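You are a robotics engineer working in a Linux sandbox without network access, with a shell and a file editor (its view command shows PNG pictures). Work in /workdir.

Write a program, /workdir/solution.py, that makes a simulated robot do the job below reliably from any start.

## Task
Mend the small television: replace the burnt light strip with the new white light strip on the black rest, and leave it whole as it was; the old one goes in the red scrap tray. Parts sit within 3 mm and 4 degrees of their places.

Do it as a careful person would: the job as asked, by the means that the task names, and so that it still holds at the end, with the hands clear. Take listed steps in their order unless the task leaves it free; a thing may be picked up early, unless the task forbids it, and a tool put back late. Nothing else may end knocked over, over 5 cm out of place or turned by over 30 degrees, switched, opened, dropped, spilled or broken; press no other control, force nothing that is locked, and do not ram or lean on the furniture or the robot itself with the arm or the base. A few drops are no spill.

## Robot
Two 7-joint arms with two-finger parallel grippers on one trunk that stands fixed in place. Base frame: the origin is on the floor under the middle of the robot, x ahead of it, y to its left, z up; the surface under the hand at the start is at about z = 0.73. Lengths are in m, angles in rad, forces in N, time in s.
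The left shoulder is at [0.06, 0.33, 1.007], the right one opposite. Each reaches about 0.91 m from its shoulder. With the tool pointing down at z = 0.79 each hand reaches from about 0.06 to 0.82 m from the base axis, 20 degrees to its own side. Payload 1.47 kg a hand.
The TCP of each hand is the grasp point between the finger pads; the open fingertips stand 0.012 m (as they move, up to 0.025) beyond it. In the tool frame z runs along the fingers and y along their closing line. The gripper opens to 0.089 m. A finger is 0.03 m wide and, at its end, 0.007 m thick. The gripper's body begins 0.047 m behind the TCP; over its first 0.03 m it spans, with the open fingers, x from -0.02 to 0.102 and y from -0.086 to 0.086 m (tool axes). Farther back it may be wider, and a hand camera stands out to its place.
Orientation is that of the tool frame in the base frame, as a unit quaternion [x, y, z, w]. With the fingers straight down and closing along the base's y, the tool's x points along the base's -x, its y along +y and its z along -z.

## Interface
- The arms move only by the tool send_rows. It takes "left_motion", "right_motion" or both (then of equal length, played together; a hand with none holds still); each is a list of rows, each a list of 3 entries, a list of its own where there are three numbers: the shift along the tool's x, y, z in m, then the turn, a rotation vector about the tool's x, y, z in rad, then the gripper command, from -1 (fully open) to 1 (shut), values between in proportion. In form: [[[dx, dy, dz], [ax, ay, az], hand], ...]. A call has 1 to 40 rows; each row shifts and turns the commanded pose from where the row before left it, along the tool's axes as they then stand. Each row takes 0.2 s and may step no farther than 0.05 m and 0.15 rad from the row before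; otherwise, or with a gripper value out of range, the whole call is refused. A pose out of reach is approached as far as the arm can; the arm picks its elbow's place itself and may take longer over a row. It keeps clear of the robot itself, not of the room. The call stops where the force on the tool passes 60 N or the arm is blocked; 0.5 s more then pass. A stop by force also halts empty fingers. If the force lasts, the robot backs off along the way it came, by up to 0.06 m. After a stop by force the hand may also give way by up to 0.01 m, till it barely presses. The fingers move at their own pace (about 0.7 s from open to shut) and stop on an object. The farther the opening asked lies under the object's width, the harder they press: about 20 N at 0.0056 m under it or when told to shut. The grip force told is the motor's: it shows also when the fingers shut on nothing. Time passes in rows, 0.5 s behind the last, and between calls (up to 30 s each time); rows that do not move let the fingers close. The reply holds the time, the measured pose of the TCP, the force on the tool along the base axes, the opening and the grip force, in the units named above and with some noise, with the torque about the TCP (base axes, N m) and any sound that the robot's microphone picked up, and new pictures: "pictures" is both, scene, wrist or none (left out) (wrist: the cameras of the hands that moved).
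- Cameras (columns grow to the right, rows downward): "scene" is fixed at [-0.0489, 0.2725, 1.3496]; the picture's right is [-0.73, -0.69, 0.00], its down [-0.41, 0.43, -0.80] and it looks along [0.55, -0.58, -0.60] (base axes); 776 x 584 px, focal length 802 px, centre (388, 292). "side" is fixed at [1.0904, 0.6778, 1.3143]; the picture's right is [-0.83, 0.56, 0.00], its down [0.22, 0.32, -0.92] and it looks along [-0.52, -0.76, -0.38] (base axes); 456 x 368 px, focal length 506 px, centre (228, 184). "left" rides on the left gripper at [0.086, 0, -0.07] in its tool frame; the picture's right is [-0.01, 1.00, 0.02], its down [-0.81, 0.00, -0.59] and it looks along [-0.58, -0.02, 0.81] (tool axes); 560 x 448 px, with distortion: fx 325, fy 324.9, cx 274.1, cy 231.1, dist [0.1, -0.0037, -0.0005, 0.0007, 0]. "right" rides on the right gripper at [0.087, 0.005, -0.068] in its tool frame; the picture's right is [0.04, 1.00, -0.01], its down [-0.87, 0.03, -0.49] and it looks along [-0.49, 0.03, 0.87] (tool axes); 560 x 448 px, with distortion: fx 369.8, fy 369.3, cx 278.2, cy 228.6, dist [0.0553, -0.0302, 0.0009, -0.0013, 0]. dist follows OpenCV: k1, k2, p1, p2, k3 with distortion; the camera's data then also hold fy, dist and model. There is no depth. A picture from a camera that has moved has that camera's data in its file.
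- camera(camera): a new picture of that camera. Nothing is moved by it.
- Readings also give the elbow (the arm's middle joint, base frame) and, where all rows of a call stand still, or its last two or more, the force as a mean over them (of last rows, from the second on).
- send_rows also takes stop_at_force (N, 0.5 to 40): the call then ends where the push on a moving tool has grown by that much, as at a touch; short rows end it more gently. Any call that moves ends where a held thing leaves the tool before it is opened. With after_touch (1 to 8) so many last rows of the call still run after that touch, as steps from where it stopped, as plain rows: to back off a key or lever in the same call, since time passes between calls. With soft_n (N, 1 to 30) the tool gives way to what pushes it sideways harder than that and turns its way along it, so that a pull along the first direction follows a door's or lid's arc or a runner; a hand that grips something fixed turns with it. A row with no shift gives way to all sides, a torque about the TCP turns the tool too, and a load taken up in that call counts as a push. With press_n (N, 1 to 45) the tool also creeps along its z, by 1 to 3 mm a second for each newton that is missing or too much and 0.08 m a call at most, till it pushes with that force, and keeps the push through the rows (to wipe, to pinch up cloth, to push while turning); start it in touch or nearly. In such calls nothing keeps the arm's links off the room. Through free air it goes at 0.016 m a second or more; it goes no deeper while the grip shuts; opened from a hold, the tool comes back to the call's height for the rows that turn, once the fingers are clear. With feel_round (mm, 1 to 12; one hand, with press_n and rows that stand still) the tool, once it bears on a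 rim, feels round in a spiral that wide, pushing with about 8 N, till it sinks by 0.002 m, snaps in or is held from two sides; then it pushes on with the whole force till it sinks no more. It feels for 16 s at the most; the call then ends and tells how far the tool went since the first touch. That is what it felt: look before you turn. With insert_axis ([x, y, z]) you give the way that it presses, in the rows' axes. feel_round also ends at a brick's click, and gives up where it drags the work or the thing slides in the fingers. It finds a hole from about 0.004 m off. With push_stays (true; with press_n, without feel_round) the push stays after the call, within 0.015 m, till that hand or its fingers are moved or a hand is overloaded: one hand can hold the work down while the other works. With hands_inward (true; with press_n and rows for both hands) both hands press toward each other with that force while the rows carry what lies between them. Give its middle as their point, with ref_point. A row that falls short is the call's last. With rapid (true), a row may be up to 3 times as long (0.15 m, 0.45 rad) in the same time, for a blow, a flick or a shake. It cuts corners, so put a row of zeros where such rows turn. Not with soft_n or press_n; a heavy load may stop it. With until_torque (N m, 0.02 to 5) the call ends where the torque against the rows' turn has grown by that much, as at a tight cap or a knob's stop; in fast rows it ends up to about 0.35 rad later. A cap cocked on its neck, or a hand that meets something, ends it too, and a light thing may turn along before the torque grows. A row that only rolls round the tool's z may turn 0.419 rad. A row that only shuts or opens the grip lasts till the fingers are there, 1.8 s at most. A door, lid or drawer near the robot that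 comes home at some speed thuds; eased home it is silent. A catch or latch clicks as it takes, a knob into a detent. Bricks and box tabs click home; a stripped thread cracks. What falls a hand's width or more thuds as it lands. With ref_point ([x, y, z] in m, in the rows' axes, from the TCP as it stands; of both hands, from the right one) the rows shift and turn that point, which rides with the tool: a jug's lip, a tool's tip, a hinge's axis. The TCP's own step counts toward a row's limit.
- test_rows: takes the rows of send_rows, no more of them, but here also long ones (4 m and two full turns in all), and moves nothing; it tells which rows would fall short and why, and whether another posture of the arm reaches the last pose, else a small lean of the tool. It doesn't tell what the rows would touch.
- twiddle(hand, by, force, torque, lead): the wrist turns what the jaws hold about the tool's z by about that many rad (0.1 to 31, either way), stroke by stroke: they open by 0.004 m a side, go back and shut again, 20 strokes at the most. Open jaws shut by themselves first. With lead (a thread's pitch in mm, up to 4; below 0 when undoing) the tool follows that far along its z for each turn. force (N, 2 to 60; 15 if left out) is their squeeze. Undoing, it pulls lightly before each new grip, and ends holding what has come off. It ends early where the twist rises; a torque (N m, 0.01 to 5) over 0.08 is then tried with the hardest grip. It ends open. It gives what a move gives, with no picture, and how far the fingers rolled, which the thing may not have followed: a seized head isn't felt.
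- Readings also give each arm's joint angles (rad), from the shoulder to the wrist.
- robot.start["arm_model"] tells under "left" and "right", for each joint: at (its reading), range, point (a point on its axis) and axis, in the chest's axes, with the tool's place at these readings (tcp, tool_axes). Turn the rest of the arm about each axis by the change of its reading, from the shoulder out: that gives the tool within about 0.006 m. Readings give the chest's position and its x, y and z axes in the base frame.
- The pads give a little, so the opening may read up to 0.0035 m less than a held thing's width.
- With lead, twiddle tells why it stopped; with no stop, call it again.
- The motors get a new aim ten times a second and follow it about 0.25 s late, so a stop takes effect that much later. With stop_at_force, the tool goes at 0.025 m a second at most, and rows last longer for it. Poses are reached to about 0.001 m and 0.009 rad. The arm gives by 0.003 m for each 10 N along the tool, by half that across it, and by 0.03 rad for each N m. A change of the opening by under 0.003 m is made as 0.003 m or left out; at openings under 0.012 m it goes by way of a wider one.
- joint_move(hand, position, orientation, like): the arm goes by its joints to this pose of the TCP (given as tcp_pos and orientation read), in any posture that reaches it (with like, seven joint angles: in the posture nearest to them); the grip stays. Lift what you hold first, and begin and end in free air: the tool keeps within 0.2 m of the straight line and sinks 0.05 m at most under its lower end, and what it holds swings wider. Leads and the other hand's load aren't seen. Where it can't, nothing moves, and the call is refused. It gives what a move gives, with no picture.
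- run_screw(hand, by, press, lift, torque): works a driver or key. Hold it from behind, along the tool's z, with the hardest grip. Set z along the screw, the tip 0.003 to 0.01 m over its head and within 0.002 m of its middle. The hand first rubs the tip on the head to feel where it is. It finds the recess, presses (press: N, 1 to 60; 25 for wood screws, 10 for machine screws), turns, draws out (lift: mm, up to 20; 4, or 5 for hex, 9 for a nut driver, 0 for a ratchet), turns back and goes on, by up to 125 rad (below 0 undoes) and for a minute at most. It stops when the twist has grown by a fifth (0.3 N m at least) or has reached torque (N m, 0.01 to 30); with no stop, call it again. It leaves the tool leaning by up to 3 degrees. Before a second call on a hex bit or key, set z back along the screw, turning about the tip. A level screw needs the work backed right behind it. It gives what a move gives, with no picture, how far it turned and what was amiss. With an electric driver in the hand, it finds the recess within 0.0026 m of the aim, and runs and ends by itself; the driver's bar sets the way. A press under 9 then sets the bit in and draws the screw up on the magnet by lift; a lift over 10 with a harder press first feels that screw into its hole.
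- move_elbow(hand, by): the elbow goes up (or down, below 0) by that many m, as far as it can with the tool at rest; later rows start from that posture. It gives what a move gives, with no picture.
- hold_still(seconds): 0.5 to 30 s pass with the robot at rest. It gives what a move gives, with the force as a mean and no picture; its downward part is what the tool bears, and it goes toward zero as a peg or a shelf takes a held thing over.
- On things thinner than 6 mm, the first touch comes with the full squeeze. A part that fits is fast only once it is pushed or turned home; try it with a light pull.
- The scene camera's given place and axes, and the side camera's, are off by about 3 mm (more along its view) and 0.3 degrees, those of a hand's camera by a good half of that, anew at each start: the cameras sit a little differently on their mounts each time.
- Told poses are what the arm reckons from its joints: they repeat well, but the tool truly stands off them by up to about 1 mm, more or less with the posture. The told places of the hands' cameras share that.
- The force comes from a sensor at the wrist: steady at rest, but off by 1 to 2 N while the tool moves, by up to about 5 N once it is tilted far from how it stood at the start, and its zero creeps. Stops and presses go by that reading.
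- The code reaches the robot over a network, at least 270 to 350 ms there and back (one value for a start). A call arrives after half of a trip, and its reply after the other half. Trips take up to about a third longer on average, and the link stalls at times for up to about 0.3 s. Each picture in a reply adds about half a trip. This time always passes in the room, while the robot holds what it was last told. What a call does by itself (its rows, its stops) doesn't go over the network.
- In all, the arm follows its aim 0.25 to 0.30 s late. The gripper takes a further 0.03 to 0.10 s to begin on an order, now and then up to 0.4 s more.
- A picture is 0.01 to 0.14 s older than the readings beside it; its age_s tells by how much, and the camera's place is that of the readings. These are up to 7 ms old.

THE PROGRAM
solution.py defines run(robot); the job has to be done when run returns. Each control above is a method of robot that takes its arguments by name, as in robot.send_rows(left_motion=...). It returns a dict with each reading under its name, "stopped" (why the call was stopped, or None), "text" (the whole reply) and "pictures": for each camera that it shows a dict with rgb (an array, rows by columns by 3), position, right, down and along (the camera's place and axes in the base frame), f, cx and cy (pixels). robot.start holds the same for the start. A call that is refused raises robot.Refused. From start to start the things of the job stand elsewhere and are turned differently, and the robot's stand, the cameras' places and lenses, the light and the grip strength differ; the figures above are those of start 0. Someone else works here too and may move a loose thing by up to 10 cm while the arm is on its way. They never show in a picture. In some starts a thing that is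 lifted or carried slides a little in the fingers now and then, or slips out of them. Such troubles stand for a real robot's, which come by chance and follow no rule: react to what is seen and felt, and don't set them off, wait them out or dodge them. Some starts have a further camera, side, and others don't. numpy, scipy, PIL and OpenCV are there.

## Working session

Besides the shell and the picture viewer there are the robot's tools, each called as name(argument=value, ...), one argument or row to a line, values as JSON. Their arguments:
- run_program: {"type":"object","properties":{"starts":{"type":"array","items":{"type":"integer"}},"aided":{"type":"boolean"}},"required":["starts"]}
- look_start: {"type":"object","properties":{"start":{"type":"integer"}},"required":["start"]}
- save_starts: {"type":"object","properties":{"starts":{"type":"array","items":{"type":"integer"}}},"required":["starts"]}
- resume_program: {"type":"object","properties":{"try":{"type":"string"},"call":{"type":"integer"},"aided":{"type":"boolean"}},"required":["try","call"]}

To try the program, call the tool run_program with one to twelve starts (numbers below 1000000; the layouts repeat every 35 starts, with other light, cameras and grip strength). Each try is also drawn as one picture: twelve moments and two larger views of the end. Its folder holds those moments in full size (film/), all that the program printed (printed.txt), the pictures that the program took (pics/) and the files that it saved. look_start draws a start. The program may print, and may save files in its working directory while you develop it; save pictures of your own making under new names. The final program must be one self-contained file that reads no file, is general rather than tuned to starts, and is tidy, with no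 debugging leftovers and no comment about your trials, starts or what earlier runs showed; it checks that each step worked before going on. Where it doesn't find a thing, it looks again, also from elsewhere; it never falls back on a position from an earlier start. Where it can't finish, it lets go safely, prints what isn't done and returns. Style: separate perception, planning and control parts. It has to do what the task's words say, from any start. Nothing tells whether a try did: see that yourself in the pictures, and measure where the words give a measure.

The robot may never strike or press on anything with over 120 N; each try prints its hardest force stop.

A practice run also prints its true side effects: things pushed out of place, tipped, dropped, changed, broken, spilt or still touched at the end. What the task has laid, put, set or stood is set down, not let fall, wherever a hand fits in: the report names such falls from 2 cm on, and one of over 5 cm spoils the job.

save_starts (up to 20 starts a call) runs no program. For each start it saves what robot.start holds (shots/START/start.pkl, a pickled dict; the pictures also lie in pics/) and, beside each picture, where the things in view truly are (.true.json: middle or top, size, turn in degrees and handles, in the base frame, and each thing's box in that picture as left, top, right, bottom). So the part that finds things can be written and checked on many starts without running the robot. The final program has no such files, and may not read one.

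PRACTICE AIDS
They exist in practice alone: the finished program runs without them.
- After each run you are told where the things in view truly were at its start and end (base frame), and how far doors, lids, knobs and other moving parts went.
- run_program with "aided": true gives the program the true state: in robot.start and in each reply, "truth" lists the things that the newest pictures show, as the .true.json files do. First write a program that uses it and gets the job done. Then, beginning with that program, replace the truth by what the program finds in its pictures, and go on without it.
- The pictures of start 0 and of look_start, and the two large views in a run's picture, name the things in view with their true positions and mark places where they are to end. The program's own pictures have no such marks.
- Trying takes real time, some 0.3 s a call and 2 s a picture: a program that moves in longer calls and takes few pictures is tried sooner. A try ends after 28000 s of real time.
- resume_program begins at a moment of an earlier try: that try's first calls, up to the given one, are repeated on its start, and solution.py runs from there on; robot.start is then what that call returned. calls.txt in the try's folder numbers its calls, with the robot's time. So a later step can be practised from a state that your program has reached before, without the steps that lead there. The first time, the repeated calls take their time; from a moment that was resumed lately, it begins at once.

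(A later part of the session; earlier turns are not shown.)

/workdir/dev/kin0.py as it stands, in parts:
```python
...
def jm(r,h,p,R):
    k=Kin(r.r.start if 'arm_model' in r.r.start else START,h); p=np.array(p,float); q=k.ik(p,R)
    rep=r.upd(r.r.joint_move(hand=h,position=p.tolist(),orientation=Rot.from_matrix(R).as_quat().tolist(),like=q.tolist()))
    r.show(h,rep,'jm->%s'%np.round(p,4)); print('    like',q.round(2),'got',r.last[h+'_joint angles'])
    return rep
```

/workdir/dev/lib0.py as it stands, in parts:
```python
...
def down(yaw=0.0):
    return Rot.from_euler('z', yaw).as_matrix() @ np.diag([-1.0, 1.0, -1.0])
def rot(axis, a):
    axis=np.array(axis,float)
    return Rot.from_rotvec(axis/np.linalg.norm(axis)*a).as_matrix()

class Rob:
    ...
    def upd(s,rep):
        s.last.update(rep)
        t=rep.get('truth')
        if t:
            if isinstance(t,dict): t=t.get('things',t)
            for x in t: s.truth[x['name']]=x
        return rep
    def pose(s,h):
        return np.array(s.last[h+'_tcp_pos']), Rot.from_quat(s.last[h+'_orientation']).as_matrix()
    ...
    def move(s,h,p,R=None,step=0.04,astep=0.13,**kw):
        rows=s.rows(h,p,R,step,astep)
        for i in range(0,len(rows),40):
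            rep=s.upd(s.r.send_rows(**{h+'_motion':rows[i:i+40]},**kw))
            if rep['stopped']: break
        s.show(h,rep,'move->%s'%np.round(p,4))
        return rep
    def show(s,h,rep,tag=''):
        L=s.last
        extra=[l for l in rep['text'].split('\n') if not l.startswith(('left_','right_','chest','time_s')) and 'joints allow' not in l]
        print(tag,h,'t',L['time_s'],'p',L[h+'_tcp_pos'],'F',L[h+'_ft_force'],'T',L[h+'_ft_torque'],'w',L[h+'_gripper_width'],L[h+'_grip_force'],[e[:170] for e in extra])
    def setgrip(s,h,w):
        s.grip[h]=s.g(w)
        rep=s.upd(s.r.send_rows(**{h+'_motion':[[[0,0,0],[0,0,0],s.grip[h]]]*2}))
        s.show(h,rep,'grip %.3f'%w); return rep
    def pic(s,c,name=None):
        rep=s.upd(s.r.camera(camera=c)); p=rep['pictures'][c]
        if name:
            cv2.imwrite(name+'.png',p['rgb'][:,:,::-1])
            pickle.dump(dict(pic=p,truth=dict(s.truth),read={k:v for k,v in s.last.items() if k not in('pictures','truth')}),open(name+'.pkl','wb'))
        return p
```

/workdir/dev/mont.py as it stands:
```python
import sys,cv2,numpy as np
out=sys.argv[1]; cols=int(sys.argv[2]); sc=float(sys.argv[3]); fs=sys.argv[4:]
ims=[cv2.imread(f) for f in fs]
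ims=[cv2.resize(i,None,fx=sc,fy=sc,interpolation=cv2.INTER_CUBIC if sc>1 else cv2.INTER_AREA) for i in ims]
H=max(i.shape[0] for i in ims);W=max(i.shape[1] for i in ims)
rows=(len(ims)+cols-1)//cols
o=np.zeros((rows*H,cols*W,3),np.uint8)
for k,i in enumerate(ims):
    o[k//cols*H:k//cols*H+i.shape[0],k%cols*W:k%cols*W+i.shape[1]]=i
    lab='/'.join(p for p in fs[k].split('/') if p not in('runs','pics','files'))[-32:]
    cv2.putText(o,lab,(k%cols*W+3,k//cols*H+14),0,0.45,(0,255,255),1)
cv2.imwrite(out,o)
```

View /workdir/pics/b.png

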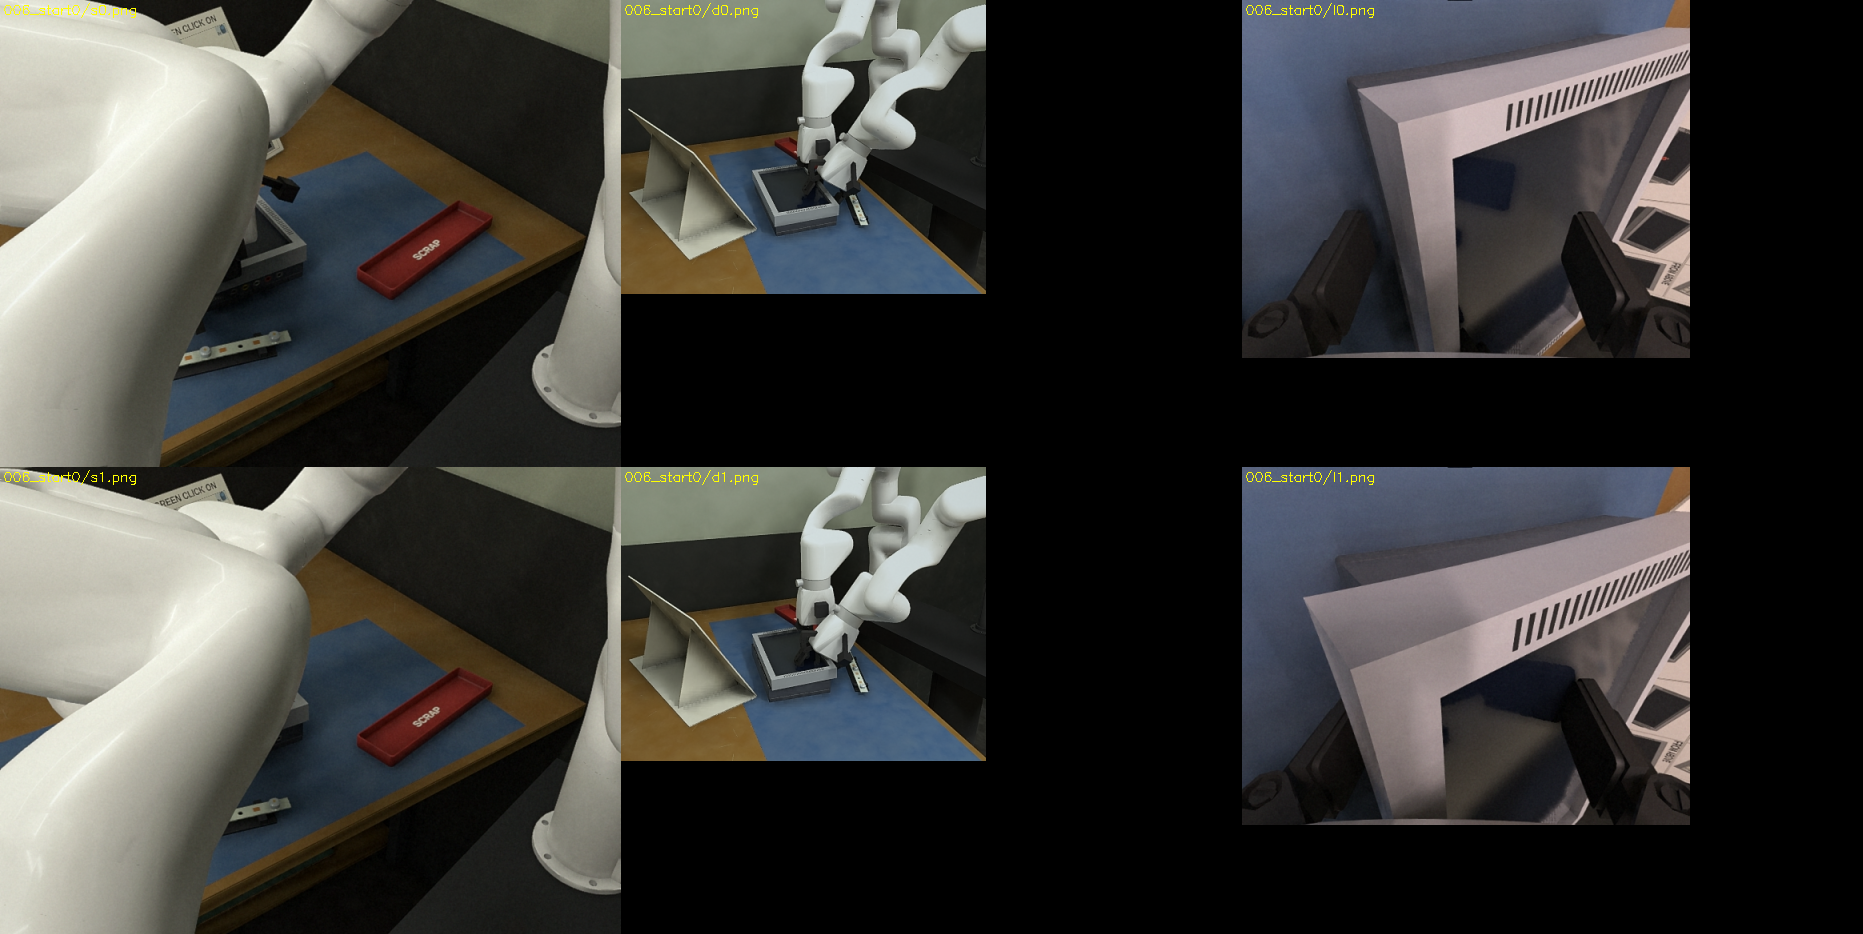

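```bash
cd /workdir; cat >> dev/kin0.py <<'E'
def both(r,dl,dr,n=1,still=0,Rz=np.eye(3),**kw):
    m={}
    for h,d in(('left',dl),('right',dr)):
        _,R=r.pose(h); d=np.r_[d,0,0,0][:6]; m[h+'_motion']=[[(R.T@Rz@d[:3]/n).tolist(),(R.T@Rz@d[3:]/n).tolist(),r.grip[h]]]*n+[[[0,0,0],[0,0,0],r.grip[h]]]*still
    rep=r.upd(r.r.send_rows(**m,**kw)); L=r.last
    extra=[l[:200] for l in rep['text'].split('\n') if not l.startswith(('left_','right_','chest','time_s')) and 'joints allow' not in l]
    f=lambda k,n=1:(Rz.T@L[k]).round(n).tolist()
    print('B',f('left_tcp_pos',4),f('right_tcp_pos',4),'F',f('left_ft_force'),f('right_ft_force'),f('right_ft_torque',2),L['right_gripper_width'],extra)
    return rep
def grab(r,h,p,R):
    r.setgrip(h,0.035)
    jm(r,h,p+[0,0,0.08],R)
    r.move(h,p+[0,0,0.028],R)
    r.move(h,p+[0,0,0.01],R,step=0.001,stop_at_force=3)
    q,_=r.pose(h)
    r.move(h,q+[0,0,0.0015],R)
    r.setgrip(h,0)
E
cat dev/lib0.py dev/kin0.py > solution.py; cat >> solution.py <<'E'

def run(robot):
    r=Rob(robot)
    tv=r.truth['silver-framed screen']; c=np.array(tv['centre']); yaw=np.radians(tv['yaw']+90); top=tv['foot_top_z'][1]; c[2]=top
    case=r.truth['small television case']; zt=case['foot_top_z'][0]
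    Rz=rot([0,0,1],yaw); R=down(yaw+np.pi/2)
    R2=Rz@rot([1,0,0],-np.radians(35))@down(np.pi)
    cp=c+Rz@[-0.05,case['size'][0]/2+0.008,0]; cp[2]=zt+0.018
    p2=cp-R2@[0,-0.0445,0.0125]
    jm(r,'left',p2+Rz@[0,0.01,0.10],R2)
    grab(r,'right',c+Rz@[-(tv['size'][1]/2-0.007),0,0],R)
    r.move('left',p2,R2,step=0.02)
    f0=Rz.T@r.last['left_ft_force']
    for P in (3,7,12,18):
        for i in range(24):
            rep=both(r,[0,-0.0015,0],[0,0,0],1,2,Rz)
            if 'pop' in rep['text']: return
            if (Rz.T@r.last['left_ft_force']-f0)[1]>P: break
        for i in range(14):
            rep=both(r,[0,0,0],[0,0,0.0005],1,2,Rz)
            if 'pop' in rep['text']: return
        both(r,[0,0,0],[0,0,-0.007],4,2,Rz)
E
```

```text
(no output)
```

run_program(
  starts=[0],
  aided=true,
)

```text
start 0: the program ran to its end; ended at 38 s after 21 calls; force stops 0; side effects: bl pan is still touched; bl screen is still touched; picture: runs/007_start0/film.png
truly, at the start (base frame, m): small television case middle [0.565, -0.144, 0.748], turned -106.0 degrees; white light strip middle [0.427, -0.045, 0.747], turned -119.0 degrees; silver-framed screen middle [0.565, -0.144, 0.776], turned -106.0 degrees; scrap top [0.356, -0.425, 0.733], turned -92.0 degrees; red scrap tray middle [0.356, -0.425, 0.74], turned -92.0 degrees; black rest middle [0.427, -0.045, 0.736], turned -119.0 degrees; backlight leaflet middle [0.813, -0.287, 0.855], turned -84.0 degrees
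truly, at the end (base frame, m): small television case middle [0.564, -0.145, 0.748], turned -106.0 degrees; white light strip middle [0.427, -0.045, 0.747], turned -119.0 degrees; silver-framed screen middle [0.564, -0.145, 0.778], turned -106.0 degrees; scrap top [0.356, -0.425, 0.733], turned -92.0 degrees; black rest middle [0.427, -0.045, 0.736], turned -119.0 degrees; red scrap tray middle [0.356, -0.425, 0.74], turned -92.0 degrees; backlight leaflet middle [0.813, -0.287, 0.855], turned -84.0 degrees
 T [-0.03, -0.05, 0.01] w 0.0348 0.1 []
    like [ 0.45  0.15  0.    2.15 -0.    0.84  2.3 ] got [0.438, 0.155, 0.01, 2.149, -0.007, 0.84, 2.304]
move->[ 0.4919 -0.1231  0.818 ] right t 9.0 p [0.4924, -0.1222, 0.818] F [-0.2, 0.2, 0.5] T [-0.02, -0.03, 0.0] w 0.0348 0.0 []
move->[ 0.4919 -0.1231  0.8   ] right t 13.1 p [0.4918, -0.1235, 0.807] F [-0.3, 0.2, 1.1] T [-0.01, 0.0, 0.0] w 0.0348 0.0 ["stopped in row 16 (right hand): the force on the tool changed by as much as was asked; the commanded pose now lies on the row's line, as far along as the tool got"]
move->[ 0.4918 -0.1235  0.8085] right t 14.1 p [0.4917, -0.1237, 0.8082] F [0.0, 0.1, 0.0] T [-0.02, 0.0, 0.0] w 0.0348 0.1 []
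grip 0.000 right t 15.8 p [0.4916, -0.1236, 0.8082] F [-0.5, 0.4, 0.1] T [0.04, -0.03, -0.21] w 0.0136 20.2 []
move->[ 0.5464 -0.0276  0.7828] left t 17.9 p [0.5466, -0.0276, 0.7827] F [-0.2, 1.1, -0.1] T [-0.16, -0.03, 0.05] w 0.0889 0.0 []
B [0.533, 0.1229, 0.7828] [0.5067, 0.0166, 0.8082] F [-0.7, 0.9, -0.3] [-0.2, 0.6, -0.1] [0.15, -0.08, -0.23] 0.0136 []
B [0.5322, 0.122, 0.7826] [0.5067, 0.0166, 0.8082] F [-0.4, 0.9, -0.2] [-0.6, -0.3, 0.1] [0.46, -0.17, -0.2] 0.0136 []
B [0.5327, 0.1206, 0.7826] [0.5067, 0.0166, 0.8082] F [-0.4, 0.8, -0.4] [-0.1, 0.3, -0.1] [0.08, -0.04, -0.29] 0.0136 []
B [0.5326, 0.1186, 0.7827] [0.5067, 0.0165, 0.8082] F [-0.4, 1.0, -0.5] [-0.7, -0.2, 0.2] [0.74, -0.13, -0.12] 0.0136 []
B [0.5329, 0.1168, 0.7817] [0.5067, 0.0165, 0.8082] F [0.1, 1.1, -0.3] [-0.2, 0.6, 0.1] [0.2, 0.02, -0.12] 0.0136 []
B [0.5326, 0.1161, 0.782] [0.5067, 0.0165, 0.8082] F [-0.1, 1.0, -0.6] [-0.7, -1.5, 1.4] [-0.21, 0.08, -0.39] 0.0136 []
B [0.5327, 0.1137, 0.782] [0.5067, 0.0165, 0.8082] F [-0.4, 1.1, 0.0] [-0.6, -0.9, 0.0] [0.77, -0.15, -0.11] 0.0136 []
B [0.5329, 0.1135, 0.7819] [0.5067, 0.0164, 0.8082] F [-1.4, 2.9, -0.2] [0.2, -0.0, -0.2] [0.22, 0.04, -0.09] 0.0136 []
B [0.5328, 0.1133, 0.7818] [0.5068, 0.0162, 0.8082] F [-1.1, 4.1, 0.0] [-0.4, -2.6, 1.5] [-0.2, 0.05, -0.38] 0.0136 []
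B [0.5327, 0.1131, 0.7818] [0.5068, 0.0161, 0.8082] F [-0.9, 3.5, -0.1] [0.0, -2.0, 2.2] [-0.78, 0.15, -0.38] 0.0136 []
B [0.5326, 0.1126, 0.7818] [0.5071, 0.0155, 0.8084] F [-1.8, 4.0, 0.3] [1.9, -2.7, -4.5] [0.7, -0.07, -0.04] 0.0136 []
B [0.5326, 0.1126, 0.7818] [0.5069, 0.0156, 0.8084] F [-1.7, 3.9, 0.3] [1.8, -3.1, -4.8] [0.67, -0.1, -0.09] 0.0136 []
B [0.5326, 0.1126, 0.7818] [0.5068, 0.0162, 0.8109] F [-1.4, 3.8, 0.0] [1.0, -2.8, -2.4] [-0.15, 0.16, -0.23] 0.0136 ['heard: pop']
```

```bash
cd /workdir; cat dev/lib0.py dev/kin0.py > solution.py; cat >> solution.py <<'E'

def one(r,d,Rz,n=1):
    h='right';_,R=r.pose(h); d=np.r_[d,0,0,0][:6]
    rep=r.upd(r.r.send_rows(right_motion=[[(R.T@Rz@d[:3]/n).tolist(),(R.T@Rz@d[3:]/n).tolist(),1]]*n+[[[0,0,0],[0,0,0],1]]*2))
    print(rep['right_tcp_pos'][2],(Rz.T@rep['right_ft_force']).round(1),'POP' if 'pop' in rep['text'] else '')
    return 'pop' in rep['text']
def run(robot):
    r=Rob(robot)
    tv=r.truth['silver-framed screen']; c=np.array(tv['centre']); yaw=np.radians(tv['yaw']+90); top=tv['foot_top_z'][1]; c[2]=top
    Rz=rot([0,0,1],yaw); R=down(yaw+np.pi/2)
    r.move('left',[0.35,0.35,1.05])
    grab(r,'right',c+Rz@[-(tv['size'][1]/2-0.007),0,0],R)
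    for k in range(2):
        for i in range(22):
            if one(r,[0,0,0.00025],Rz): return
        print('down+side')
        if one(r,[0,0,-0.0055],Rz,3): return
        if one(r,[0,0.0015,0],Rz): return
E
```

```text
(no output)
```

run_program(
  starts=[0],
  aided=true,
)

```text
start 0: the program ran to its end; ended at 88 s after 55 calls; force stops 0; side effects: bl screen is still touched; picture: runs/008_start0/film.png
truly, at the start (base frame, m): small television case middle [0.565, -0.144, 0.748], turned -106.0 degrees; white light strip middle [0.427, -0.045, 0.747], turned -119.0 degrees; silver-framed screen middle [0.565, -0.144, 0.776], turned -106.0 degrees; scrap top [0.356, -0.425, 0.733], turned -92.0 degrees; red scrap tray middle [0.356, -0.425, 0.74], turned -92.0 degrees; black rest middle [0.427, -0.045, 0.736], turned -119.0 degrees; backlight leaflet middle [0.813, -0.287, 0.855], turned -84.0 degrees
truly, at the end (base frame, m): small television case middle [0.566, -0.141, 0.748], turned -106.0 degrees; white light strip middle [0.427, -0.045, 0.747], turned -119.0 degrees; silver-framed screen middle [0.566, -0.141, 0.776], turned -106.0 degrees; scrap top [0.356, -0.425, 0.733], turned -92.0 degrees; black rest middle [0.427, -0.045, 0.736], turned -119.0 degrees; red scrap tray middle [0.356, -0.425, 0.74], turned -92.0 degrees; backlight leaflet middle [0.813, -0.287, 0.855], turned -84.0 degrees
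move->[0.35 0.35 1.05] left t 2.5 p [0.3501, 0.3503, 1.0487] F [0.4, 0.0, -0.3] T [-0.01, 0.04, 0.0] w 0.0889 0.0 []
grip 0.035 right t 4.2 p [0.432, -0.3892, 1.0187] F [-0.1, 0.2, 0.2] T [-0.03, -0.02, 0.0] w 0.0348 0.1 []
jm->[ 0.4919 -0.1231  0.87  ] right t 6.9 p [0.4924, -0.1226, 0.8698] F [0.2, 0.1, 0.2] T [-0.01, 0.02, 0.0] w 0.0348 0.1 []
    like [ 0.45  0.15  0.    2.15 -0.    0.84  2.3 ] got [0.438, 0.154, 0.01, 2.152, -0.005, 0.834, 2.306]
move->[ 0.4919 -0.1231  0.818 ] right t 8.3 p [0.4916, -0.1235, 0.8182] F [0.4, 0.1, 0.2] T [0.0, 0.05, 0.0] w 0.0348 0.0 []
move->[ 0.4919 -0.1231  0.8   ] right t 11.8 p [0.4912, -0.1234, 0.8069] F [-0.2, 0.1, 0.3] T [0.01, -0.06, 0.0] w 0.0348 0.2 ["stopped in row 13 (right hand): the force on the tool changed by as much as was asked; the commanded pose now lies on the row's line, as far along as the tool got"]
move->[ 0.4912 -0.1234  0.8084] right t 12.9 p [0.4911, -0.1236, 0.8082] F [-0.1, -0.1, 0.2] T [0.02, 0.0, 0.0] w 0.0348 0.0 []
grip 0.000 right t 14.7 p [0.4914, -0.1235, 0.8084] F [0.5, 0.2, 0.3] T [-0.13, 0.09, -0.36] w 0.0136 20.2 []
0.8084 [ 0.6 -0.4  0.2] 
0.8084 [ 0.7 -0.7 -0.1] 
0.8084 [ 0.3 -1.3  1.5] 
0.8084 [ 0.7 -0.3  0.1] 
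0.8085 [ 0.5  0.2 -3.8] 
0.8085 [-0.2 -0.3 -0.8] 
0.8085 [ 0.3 -0.7 -4.2] 
0.8086 [ 0.2 -0.9 -4. ] 
0.8086 [ 0.8  0.6 -4. ] 
0.8087 [-0.1  1.  -6.8] 
0.8087 [-0.2  1.  -6.6] 
0.8088 [-0.6  0.2 -3.3] 
0.8088 [-0.5  0.1 -3.3] 
0.8089 [-0.1  0.6 -6. ] 
0.8089 [-1.7 -1.2 -5.6] 
0.8091 [ 0.3  0.2 -8.3] 
0.8092 [-0.3 -0.1 -7.9] 
0.8092 [-0.4 -0.4 -8.1] 
0.8092 [-0.4 -0.  -7.6] 
0.8093 [-0.5  0.1 -7.7] 
0.8093 [-0.4 -0.3 -7.7] 
0.8095 [ 0.2  0.5 -8.2] 
down+side
0.809 [-2.8 -2.8  0.8] 
0.8089 [-1.5 -3.6  3.5] 
0.8089 [-0.8 -2.9  2.7] 
0.8089 [ 0.7 -2.6  2.9] 
0.8089 [ 1.  -2.5  3.1] 
0.8089 [ 1.1 -2.7  3. ] 
0.8089 [ 0.9 -2.7  3.7] 
0.8089 [ 1.4 -2.5  2.9] 
0.8089 [ 3.  -1.   0.2] 
0.8089 [ 2.3 -1.1  1.2] 
0.8089 [ 1.9 -1.9  1.4] 
0.8089 [ 1.4 -1.6  0.6] 
0.8089 [-0.3 -2.1 -1. ] 
0.8089 [-1.  -2.3 -1.4] 
0.8089 [-0.3 -0.4 -2.3] 
0.8089 [-0.1  0.7 -2.7] 
0.8089 [ 0.2  0.8 -2.4] 
0.809 [-0.2  0.6 -3.2] 
0.809 [ 0.9  0.7 -6. ] 
0.809 [-0.1 -0.2 -6.5] 
0.809 [-0.4 -0.7 -6. ] 
0.809 [-0.2 -0.3 -6.4] 
0.809 [-0.4 -0.4 -6.8] 
0.8092 [-1.4 -1.7 -7.5] 
down+side
0.809 [-2.4 -2.1  0.2] 
0.809 [-2.7 -4.   2.7]
```

```bash
cd /workdir
cat dev/lib0.py dev/kin0.py > solution.py; cat >> solution.py <<'E'
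START=pickle.load(open('/workdir/shots/0/start.pkl','rb'))
def run(robot):
    print([k for k in robot.start])
    r=Rob(robot); r.grip['right']=1.0
    yaw=np.radians(-16); Rz=rot([0,0,1],yaw)
    p,R=r.pose('left'); r.move('left',p+Rz@[0,0.015,0]); r.move('left',p+Rz@[0,0.03,0.12]); 
    h='right'
    p0,R0=r.pose(h)
    r.move(h,p0+[0,0,0.04],R0,step=0.005)
    r.show(h,r.upd(robot.hold_still(seconds=1)),'HOLD')
    r.pic('left','l0'); r.pic('right','r0'); print(r.truth['silver-framed screen'])
    jm(r,'left',[0.35,0.45,1.0],down(0.5))
    r.show(h,r.upd(robot.hold_still(seconds=20)),'HOLD')
    r.pic('side','d0'); print(r.truth['silver-framed screen'])
    r.move(h,[0.45,0.2,p0[2]+0.04],R0,step=0.02)
    r.pic('right','r1'); print(r.truth['silver-framed screen'])
    r.move(h,[0.45,0.2,p0[2]-0.02],R0,step=0.02)
    r.move(h,[0.45,0.2,p0[2]-0.04],R0,step=0.002,stop_at_force=5)
    r.setgrip(h,0.03)
    r.move(h,[0.45,0.2,0.9],R0)
    c=np.array([0.564,-0.145,0.775])
    jm(r,h,c+Rz@[0.0,0.0,0.16],down(yaw+np.pi)); r.pic(h,'r2')
    jm(r,h,c+Rz@[-0.075,0.0,0.06],down(yaw+np.pi/2)); r.pic(h,'r3')
    r.pic('scene','s1')
    for t in r.truth.values(): print(t)
E
```

```text
(no output)
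```

resume_program(
  try="007_start0",
  call=21,
  aided=true,
)

```text
start 0: the program ran to its end; ended at 94 s after 20 calls; force stops 0; side effects: none; picture: runs/009_start0/film.png
truly, at the start (base frame, m): small television case middle [0.565, -0.144, 0.748], turned -106.0 degrees; white light strip middle [0.427, -0.045, 0.747], turned -119.0 degrees; silver-framed screen middle [0.565, -0.144, 0.776], turned -106.0 degrees; scrap top [0.356, -0.425, 0.733], turned -92.0 degrees; red scrap tray middle [0.356, -0.425, 0.74], turned -92.0 degrees; black rest middle [0.427, -0.045, 0.736], turned -119.0 degrees; backlight leaflet middle [0.813, -0.287, 0.855], turned -84.0 degrees
truly, at the end (base frame, m): small television case middle [0.564, -0.145, 0.748], turned -106.0 degrees; white light strip middle [0.427, -0.045, 0.747], turned -119.0 degrees; white diffuser panel middle [0.564, -0.145, 0.771], turned -106.0 degrees; silver-framed screen middle [0.522, 0.18, 0.744], turned -106.0 degrees; scrap top [0.356, -0.425, 0.733], turned -92.0 degrees; black rest middle [0.427, -0.045, 0.736], turned -119.0 degrees; red scrap tray middle [0.356, -0.425, 0.74], turned -92.0 degrees; backlight leaflet middle [0.813, -0.287, 0.855], turned -84.0 degrees
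.8505] right t 77.5 p [0.4502, 0.1998, 0.8494] F [0.0, 0.0, -2.9] T [0.08, 0.2, 0.0] w 0.0136 19.3 []
{'name': 'silver-framed screen', 'centre': [0.523, 0.179, 0.816], 'size': [0.263, 0.166, 0.029], 'yaw': -106.0, 'tilt': 1, 'foot_top_z': [0.8, 0.832]}
move->[0.45   0.2    0.7905] right t 79.6 p [0.4497, 0.2002, 0.792] F [0.0, 0.1, -2.1] T [0.05, 0.18, 0.0] w 0.0136 19.3 []
move->[0.45   0.2    0.7705] right t 82.5 p [0.4495, 0.2009, 0.777] F [0.0, -0.7, -1.6] T [0.17, 0.05, -0.04] w 0.0136 20.1 ["stopped in row 10 (right hand): the force on the tool changed by as much as was asked; the commanded pose now lies on the row's line, as far along as the tool got"]
grip 0.030 right t 84.1 p [0.4494, 0.1997, 0.7769] F [-0.3, 0.2, 0.2] T [-0.03, -0.05, 0.01] w 0.0304 0.1 []
move->[0.45 0.2  0.9 ] right t 85.9 p [0.4497, 0.2004, 0.9006] F [-0.3, -0.1, 0.3] T [0.01, -0.06, 0.0] w 0.0304 0.0 []
jm->[ 0.564 -0.145  0.935] right t 89.5 p [0.5641, -0.1452, 0.9346] F [-0.1, -0.1, 0.1] T [0.01, -0.02, 0.0] w 0.0304 0.1 []
    like [ 0.35  0.25  0.    1.82 -0.    1.07  0.63] got [0.342, 0.248, 0.01, 1.824, -0.005, 1.068, 0.635]
jm->[ 0.4919 -0.1243  0.835 ] right t 93.0 p [0.4917, -0.1247, 0.8347] F [0.2, -0.3, 0.1] T [0.05, 0.02, 0.01] w 0.0304 0.0 []
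    like [ 0.44  0.22  0.    2.18 -0.    0.74  2.29] got [0.48, 0.216, -0.037, 2.183, 0.01, 0.745, 2.286]
{'name': 'small television case', 'centre': [0.564, -0.145, 0.748], 'size': [0.256, 0.159, 0.038], 'yaw': -106.0, 'tilt': 0, 'foot_top_z': [0.729, 0.767]}
{'name': 'white light strip', 'centre': [0.427, -0.045, 0.747], 'size': [0.218, 0.018, 0.009], 'yaw': -119.0, 'tilt': 0, 'foot_top_z': [0.742, 0.752]}
{'name': 'silver-framed screen', 'centre': [0.522, 0.18, 0.744], 'size': [0.263, 0.166, 0.029], 'yaw': -106.0, 'tilt': 0, 'foot_top_z': [0.73, 0.758]}
{'name': 'scrap', 'top': [0.356, -0.425, 0.733], 'size': [0.252, 0.064], 'yaw': -92.0}
{'name': 'black rest', 'centre': [0.427, -0.045, 0.736], 'size': [0.176, 0.037, 0.013], 'yaw': -119.0, 'tilt': 0, 'foot_top_z': [0.729, 0.742]}
{'name': 'red scrap tray', 'centre': [0.356, -0.425, 0.74], 'size': [0.258, 0.069, 0.022], 'yaw': -92.0, 'tilt': 0, 'foot_top_z': [0.729, 0.751]}
{'name': 'backlight leaflet', 'centre': [0.813, -0.287, 0.855], 'size': [0.398, 0.182, 0.251], 'yaw': -84.0, 'tilt': 0, 'foot_top_z': [0.729, 0.981]}
{'name': 'white diffuser panel', 'centre': [0.564, -0.145, 0.771], 'size': [0.256, 0.159, 0.017], 'yaw': -106.0, 'tilt': 0, 'foot_top_z': [0.762, 0.779]}
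```

```bash
cd /workdir; head -12 runs/009_start0/printed.txt | cut -c1-420;python3 dev/mont.py pics/b.png 2 1 runs/009_start0/{l0,r0,r2,r3}.png
```

```text
['stopped', 'text', 'time_s', 'left_tcp_pos', 'left_orientation', 'left_ft_force', 'left_mean force', 'left_ft_torque', 'left_gripper_width', 'left_grip_force', 'left_joint angles', 'left_elbow', 'right_tcp_pos', 'right_orientation', 'right_ft_force', 'right_mean force', 'right_ft_torque', 'right_gripper_width', 'right_grip_force', 'right_joint angles', 'right_elbow', "left joints allow a turn about the tool's z of",
move->[ 0.5472 -0.0242  0.7817] left t 39.4 p [0.5466, -0.0259, 0.7823] F [0.2, 0.9, -0.6] T [-0.15, 0.02, 0.0] w 0.0889 0.1 []
move->[ 0.5514 -0.0098  0.9017] left t 41.2 p [0.5518, -0.0092, 0.9019] F [0.0, 0.8, -0.4] T [-0.15, 0.0, 0.03] w 0.0889 0.0 []
move->[ 0.4917 -0.1238  0.8505] right t 44.7 p [0.4909, -0.1238, 0.8497] F [-0.4, 0.1, -2.6] T [0.04, 0.16, 0.0] w 0.0136 19.6 []
HOLD right t 46.6 p [0.4918, -0.1239, 0.8493] F [0.3, 0.1, -2.7] T [0.04, 0.24, 0.0] w 0.0136 19.2 []
{'name': 'silver-framed screen', 'centre': [0.565, -0.144, 0.815], 'size': [0.263, 0.166, 0.029], 'yaw': -106.0, 'tilt': 1, 'foot_top_z': [0.799, 0.832]}
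jm->[0.35 0.45 1.  ] left t 51.9 p [0.3496, 0.4504, 0.9999] F [-0.1, 0.0, 0.1] T [0.0, -0.02, 0.0] w 0.0889 0.1 []
    like [-0.39 -0.56  0.    2.46 -0.    1.25 -3.03] got [-0.351, -0.565, -0.038, 2.461, -0.019, 1.243, -3.016]
HOLD right t 72.7 p [0.4916, -0.1239, 0.8492] F [-0.1, 0.0, -2.8] T [0.06, 0.18, 0.0] w 0.0136 19.6 []
{'name': 'silver-framed screen', 'centre': [0.565, -0.143, 0.815], 'size': [0.263, 0.166, 0.029], 'yaw': -106.0, 'tilt': 1, 'foot_top_z': [0.798, 0.833]}
move->[0.45   0.2    0.8505] right t 77.5 p [0.4502, 0.1998, 0.8494] F [0.0, 0.0, -2.9] T [0.08, 0.2, 0.0] w 0.0136 19.3 []
{'name': 'silver-framed screen', 'centre': [0.523, 0.179, 0.816], 'size': [0.263, 0.166, 0.029], 'yaw': -106.0, 'tilt': 1, 'foot_top_z': [0.8, 0.832]}
```

View /workdir/pics/b.png

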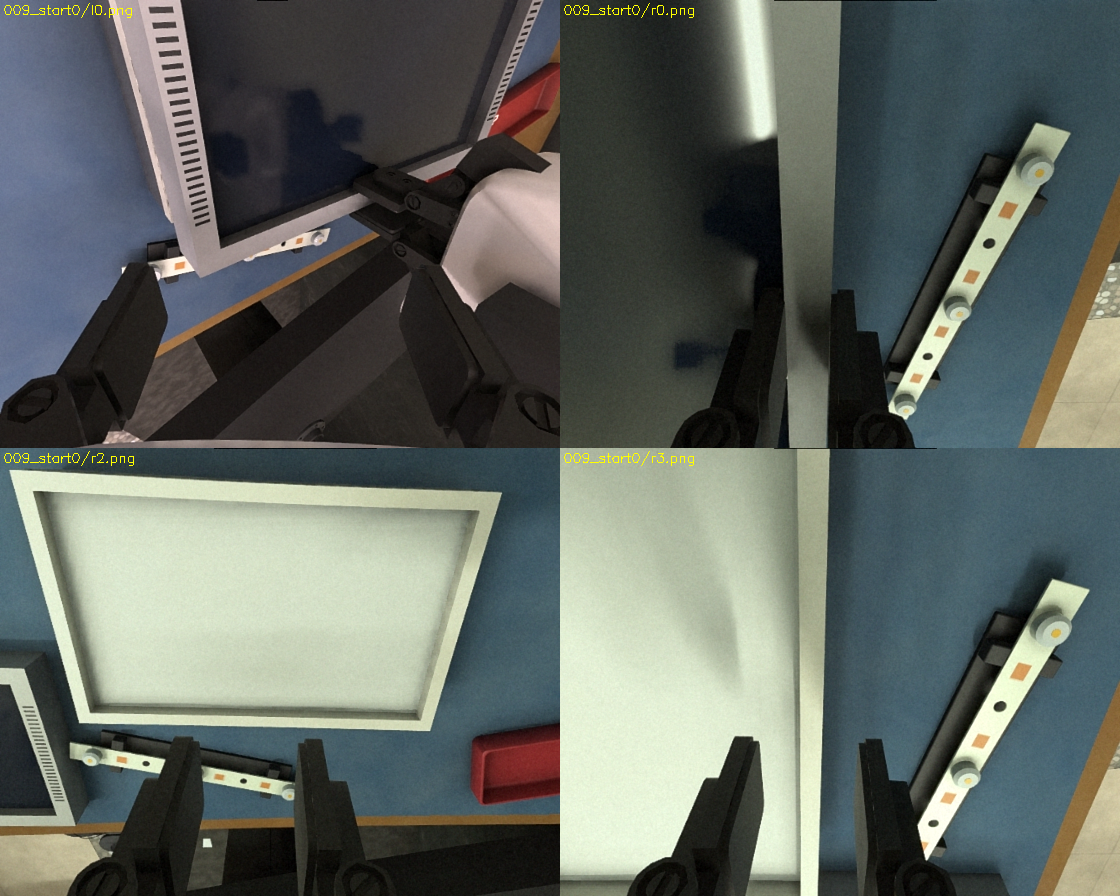

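```bash
cd /workdir; tail -1 runs/009_start0/calls.txt; cat dev/lib0.py dev/kin0.py > solution.py; cat >> solution.py <<'E'
START=pickle.load(open('/workdir/shots/0/start.pkl','rb'))
def run(robot):
    r=Rob(robot)
    yaw=np.radians(-16); Rz=rot([0,0,1],yaw)
    h='right'
    c=np.array([0.564,-0.145,0.779]); R=down(yaw+np.pi/2)
    grab(r,h,c+Rz@[-0.075,0,0],R)
    p0,R0=r.pose(h)
    r.move(h,p0+[0,0,0.02],R0,step=0.004)
    r.show(h,r.upd(robot.hold_still(seconds=1)),'HOLD')
    r.pic('right','r0'); print(r.truth['white diffuser panel'])
    q=np.array([0.522,0.18,0])+Rz@[-0.075,0,0]+[0,0,p0[2]]
    r.move(h,q+[0,0,0.02],R0,step=0.02)
    r.move(h,q+[0,0,-0.005],R0,step=0.02)
    r.move(h,q+[0,0,-0.03],R0,step=0.001,stop_at_force=4)
    r.setgrip(h,0.03)
    r.move(h,q+[0,0,0.1],R0)
    jm(r,h,c+Rz@[0.0,0.0,0.14],down(yaw+np.pi)); r.pic(h,'r1')
    jm(r,h,c+Rz@[-0.04,0.0,0.10],down(yaw+np.pi)); r.pic(h,'r2')
    jm(r,h,c+Rz@[0,0.04,0.06],down(yaw+np.pi/2)); r.pic(h,'r3')
    jm(r,h,c+Rz@[0,0.0,0.03],down(yaw+np.pi/2)); r.pic(h,'r4')
    jm(r,h,[0.4,-0.4,1.0],down(1.5)); 
    r.pic('scene','s1')
    for t in r.truth.values(): print(t)
E
```

```text
41 93.9 s camera
```

resume_program(
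  try="009_start0",
  call=41,
  aided=true,
)

```text
start 0: the program ran to its end; ended at 134 s after 24 calls; force stops 0; side effects: none; picture: runs/010_start0/film.png
truly, at the start (base frame, m): small television case middle [0.565, -0.144, 0.748], turned -106.0 degrees; white light strip middle [0.427, -0.045, 0.747], turned -119.0 degrees; silver-framed screen middle [0.565, -0.144, 0.776], turned -106.0 degrees; scrap top [0.356, -0.425, 0.733], turned -92.0 degrees; red scrap tray middle [0.356, -0.425, 0.74], turned -92.0 degrees; black rest middle [0.427, -0.045, 0.736], turned -119.0 degrees; backlight leaflet middle [0.813, -0.287, 0.855], turned -84.0 degrees
truly, at the end (base frame, m): small television case middle [0.564, -0.145, 0.748], turned -106.0 degrees; white light strip middle [0.6, -0.156, 0.746], turned -106.0 degrees; white light strip middle [0.427, -0.045, 0.747], turned -119.0 degrees; silver-framed screen middle [0.522, 0.18, 0.744], turned -106.0 degrees; blue support post middle [0.613, -0.113, 0.752], turned -106.0 degrees; blue support post middle [0.588, -0.198, 0.752], turned -106.0 degrees; scrap top [0.356, -0.425, 0.733], turned -92.0 degrees; red scrap tray middle [0.356, -0.425, 0.74], turned -92.0 degrees; black rest middle [0.427, -0.045, 0.736], turned -119.0 degrees
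.0, 0.0] w 0.0297 0.1 []
    like [ 0.35  0.27  0.    1.85 -0.    1.03  0.63] got [0.319, 0.264, 0.033, 1.852, -0.005, 1.026, 0.632]
jm->[ 0.5255 -0.134   0.879 ] right t 125.1 p [0.5248, -0.1335, 0.8791] F [-0.2, 0.0, 0.1] T [0.01, -0.04, 0.01] w 0.0297 0.2 []
    like [ 0.4   0.22  0.    2.04 -0.    0.89  0.68] got [0.349, 0.215, 0.051, 2.04, -0.01, 0.885, 0.684]
jm->[ 0.575  -0.1065  0.839 ] right t 128.7 p [0.5755, -0.1069, 0.839] F [-0.4, -0.1, 0.6] T [0.01, -0.08, 0.0] w 0.0297 0.1 []
    like [ 0.41  0.45  0.    1.83 -0.    0.87  2.26] got [0.424, 0.45, -0.017, 1.822, 0.012, 0.871, 2.25]
jm->[ 0.564 -0.145  0.809] right t 130.5 p [0.5645, -0.1443, 0.8093] F [0.1, 0.0, 0.0] T [0.0, 0.01, 0.01] w 0.0297 0.0 []
    like [ 0.35  0.43  0.    1.96 -0.    0.76  2.2 ] got [0.38, 0.431, -0.031, 1.953, 0.023, 0.759, 2.183]
jm->[ 0.4 -0.4  1. ] right t 133.3 p [0.4001, -0.4005, 0.9997] F [-0.1, 0.3, 0.0] T [-0.03, -0.02, 0.0] w 0.0297 0.0 []
    like [-0.2  -0.44  0.    2.37  0.    1.21  1.44] got [-0.209, -0.435, 0.005, 2.367, 0.003, 1.213, 1.438]
{'name': 'small television case', 'centre': [0.564, -0.145, 0.748], 'size': [0.256, 0.159, 0.038], 'yaw': -106.0, 'tilt': 0, 'foot_top_z': [0.729, 0.767]}
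{'name': 'white light strip', 'centre': [0.427, -0.045, 0.747], 'size': [0.218, 0.018, 0.009], 'yaw': -119.0, 'tilt': 0, 'foot_top_z': [0.742, 0.752]}
{'name': 'white diffuser panel', 'centre': [0.522, 0.183, 0.767], 'size': [0.256, 0.159, 0.017], 'yaw': -106.0, 'tilt': 0, 'foot_top_z': [0.758, 0.775]}
{'name': 'silver-framed screen', 'centre': [0.522, 0.18, 0.744], 'size': [0.263, 0.166, 0.029], 'yaw': -106.0, 'tilt': 0, 'foot_top_z': [0.73, 0.758]}
{'name': 'scrap', 'top': [0.356, -0.425, 0.733], 'size': [0.252, 0.064], 'yaw': -92.0}
{'name': 'black rest', 'centre': [0.427, -0.045, 0.736], 'size': [0.176, 0.037, 0.013], 'yaw': -119.0, 'tilt': 0, 'foot_top_z': [0.729, 0.742]}
{'name': 'red scrap tray', 'centre': [0.356, -0.425, 0.74], 'size': [0.258, 0.069, 0.022], 'yaw': -92.0, 'tilt': 0, 'foot_top_z': [0.729, 0.751]}
{'name': 'backlight leaflet', 'centre': [0.813, -0.287, 0.855], 'size': [0.398, 0.182, 0.251], 'yaw': -84.0, 'tilt': 0, 'foot_top_z': [0.729, 0.981]}
{'name': 'blue support post', 'centre': [0.515, -0.177, 0.752], 'size': [0.014, 0.014, 0.018], 'yaw': -106.0, 'tilt': 0, 'foot_top_z': [0.743, 0.762]}
{'name': 'burnt light strip', 'centre': [0.528, -0.135, 0.746], 'size': [0.218, 0.018, 0.009], 'yaw': -106.0, 'tilt': 0, 'foot_top_z': [0.741, 0.751]}
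```

```bash
cd /workdir; sed -n 4,15p runs/010_start0/printed.txt | cut -c1-180;python3 dev/mont.py pics/b.png 2 1.5 runs/010_start0/{r1,r2,r3,r4}.png
```

```text
move->[ 0.4919 -0.1243  0.807 ] right t 97.9 p [0.4919, -0.1243, 0.8065] F [-0.4, 0.1, 0.1] T [-0.01, -0.07, 0.0] w 0.0352 0.0 []
move->[ 0.4919 -0.1243  0.789 ] right t 101.8 p [0.4923, -0.1242, 0.7944] F [-0.9, 0.1, 0.9] T [-0.02, -0.07, 0.0] w 0.0352 0.0 ["stopped in row 16 (right hand): the force on the t
move->[ 0.4923 -0.1242  0.7959] right t 102.9 p [0.4912, -0.125, 0.7953] F [0.1, 0.2, -0.1] T [-0.03, 0.0, 0.0] w 0.0352 0.1 []
grip 0.000 right t 104.6 p [0.4914, -0.1251, 0.7952] F [0.0, -0.8, 0.1] T [0.05, -0.04, -0.11] w 0.0092 20.2 []
move->[ 0.4914 -0.1251  0.8152] right t 106.8 p [0.4911, -0.125, 0.8156] F [-0.2, 0.0, -2.4] T [0.04, 0.13, 0.0] w 0.0088 20.1 []
HOLD right t 108.6 p [0.491, -0.125, 0.8154] F [0.0, -0.1, -2.1] T [0.06, 0.14, 0.0] w 0.0088 19.9 []
{'name': 'white diffuser panel', 'centre': [0.563, -0.144, 0.79], 'size': [0.256, 0.159, 0.017], 'yaw': -106.0, 'tilt': 0, 'foot_top_z': [0.781, 0.799]}
move->[0.4499 0.2007 0.8152] right t 113.7 p [0.4497, 0.2002, 0.8151] F [0.1, 0.0, -1.8] T [0.04, 0.16, 0.0] w 0.0088 19.9 []
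move->[0.4499 0.2007 0.7902] right t 115.1 p [0.4502, 0.2014, 0.7916] F [-0.3, -0.5, 1.8] T [-0.01, 0.13, 0.07] w 0.0088 19.4 []
move->[0.4499 0.2007 0.7652] right t 116.8 p [0.45, 0.2017, 0.7916] F [-0.2, -0.4, -0.7] T [0.17, 0.01, -0.02] w 0.0088 19.7 ["stopped in row 4 (right hand): the force on the tool 
grip 0.030 right t 118.3 p [0.4494, 0.2016, 0.7918] F [-0.3, -0.2, 0.1] T [0.02, -0.04, 0.0] w 0.0297 0.0 []
move->[0.4499 0.2007 0.8952] right t 119.8 p [0.4503, 0.2005, 0.8944] F [-0.3, 0.1, -0.4] T [-0.02, -0.05, 0.0] w 0.0297 0.1 []
```

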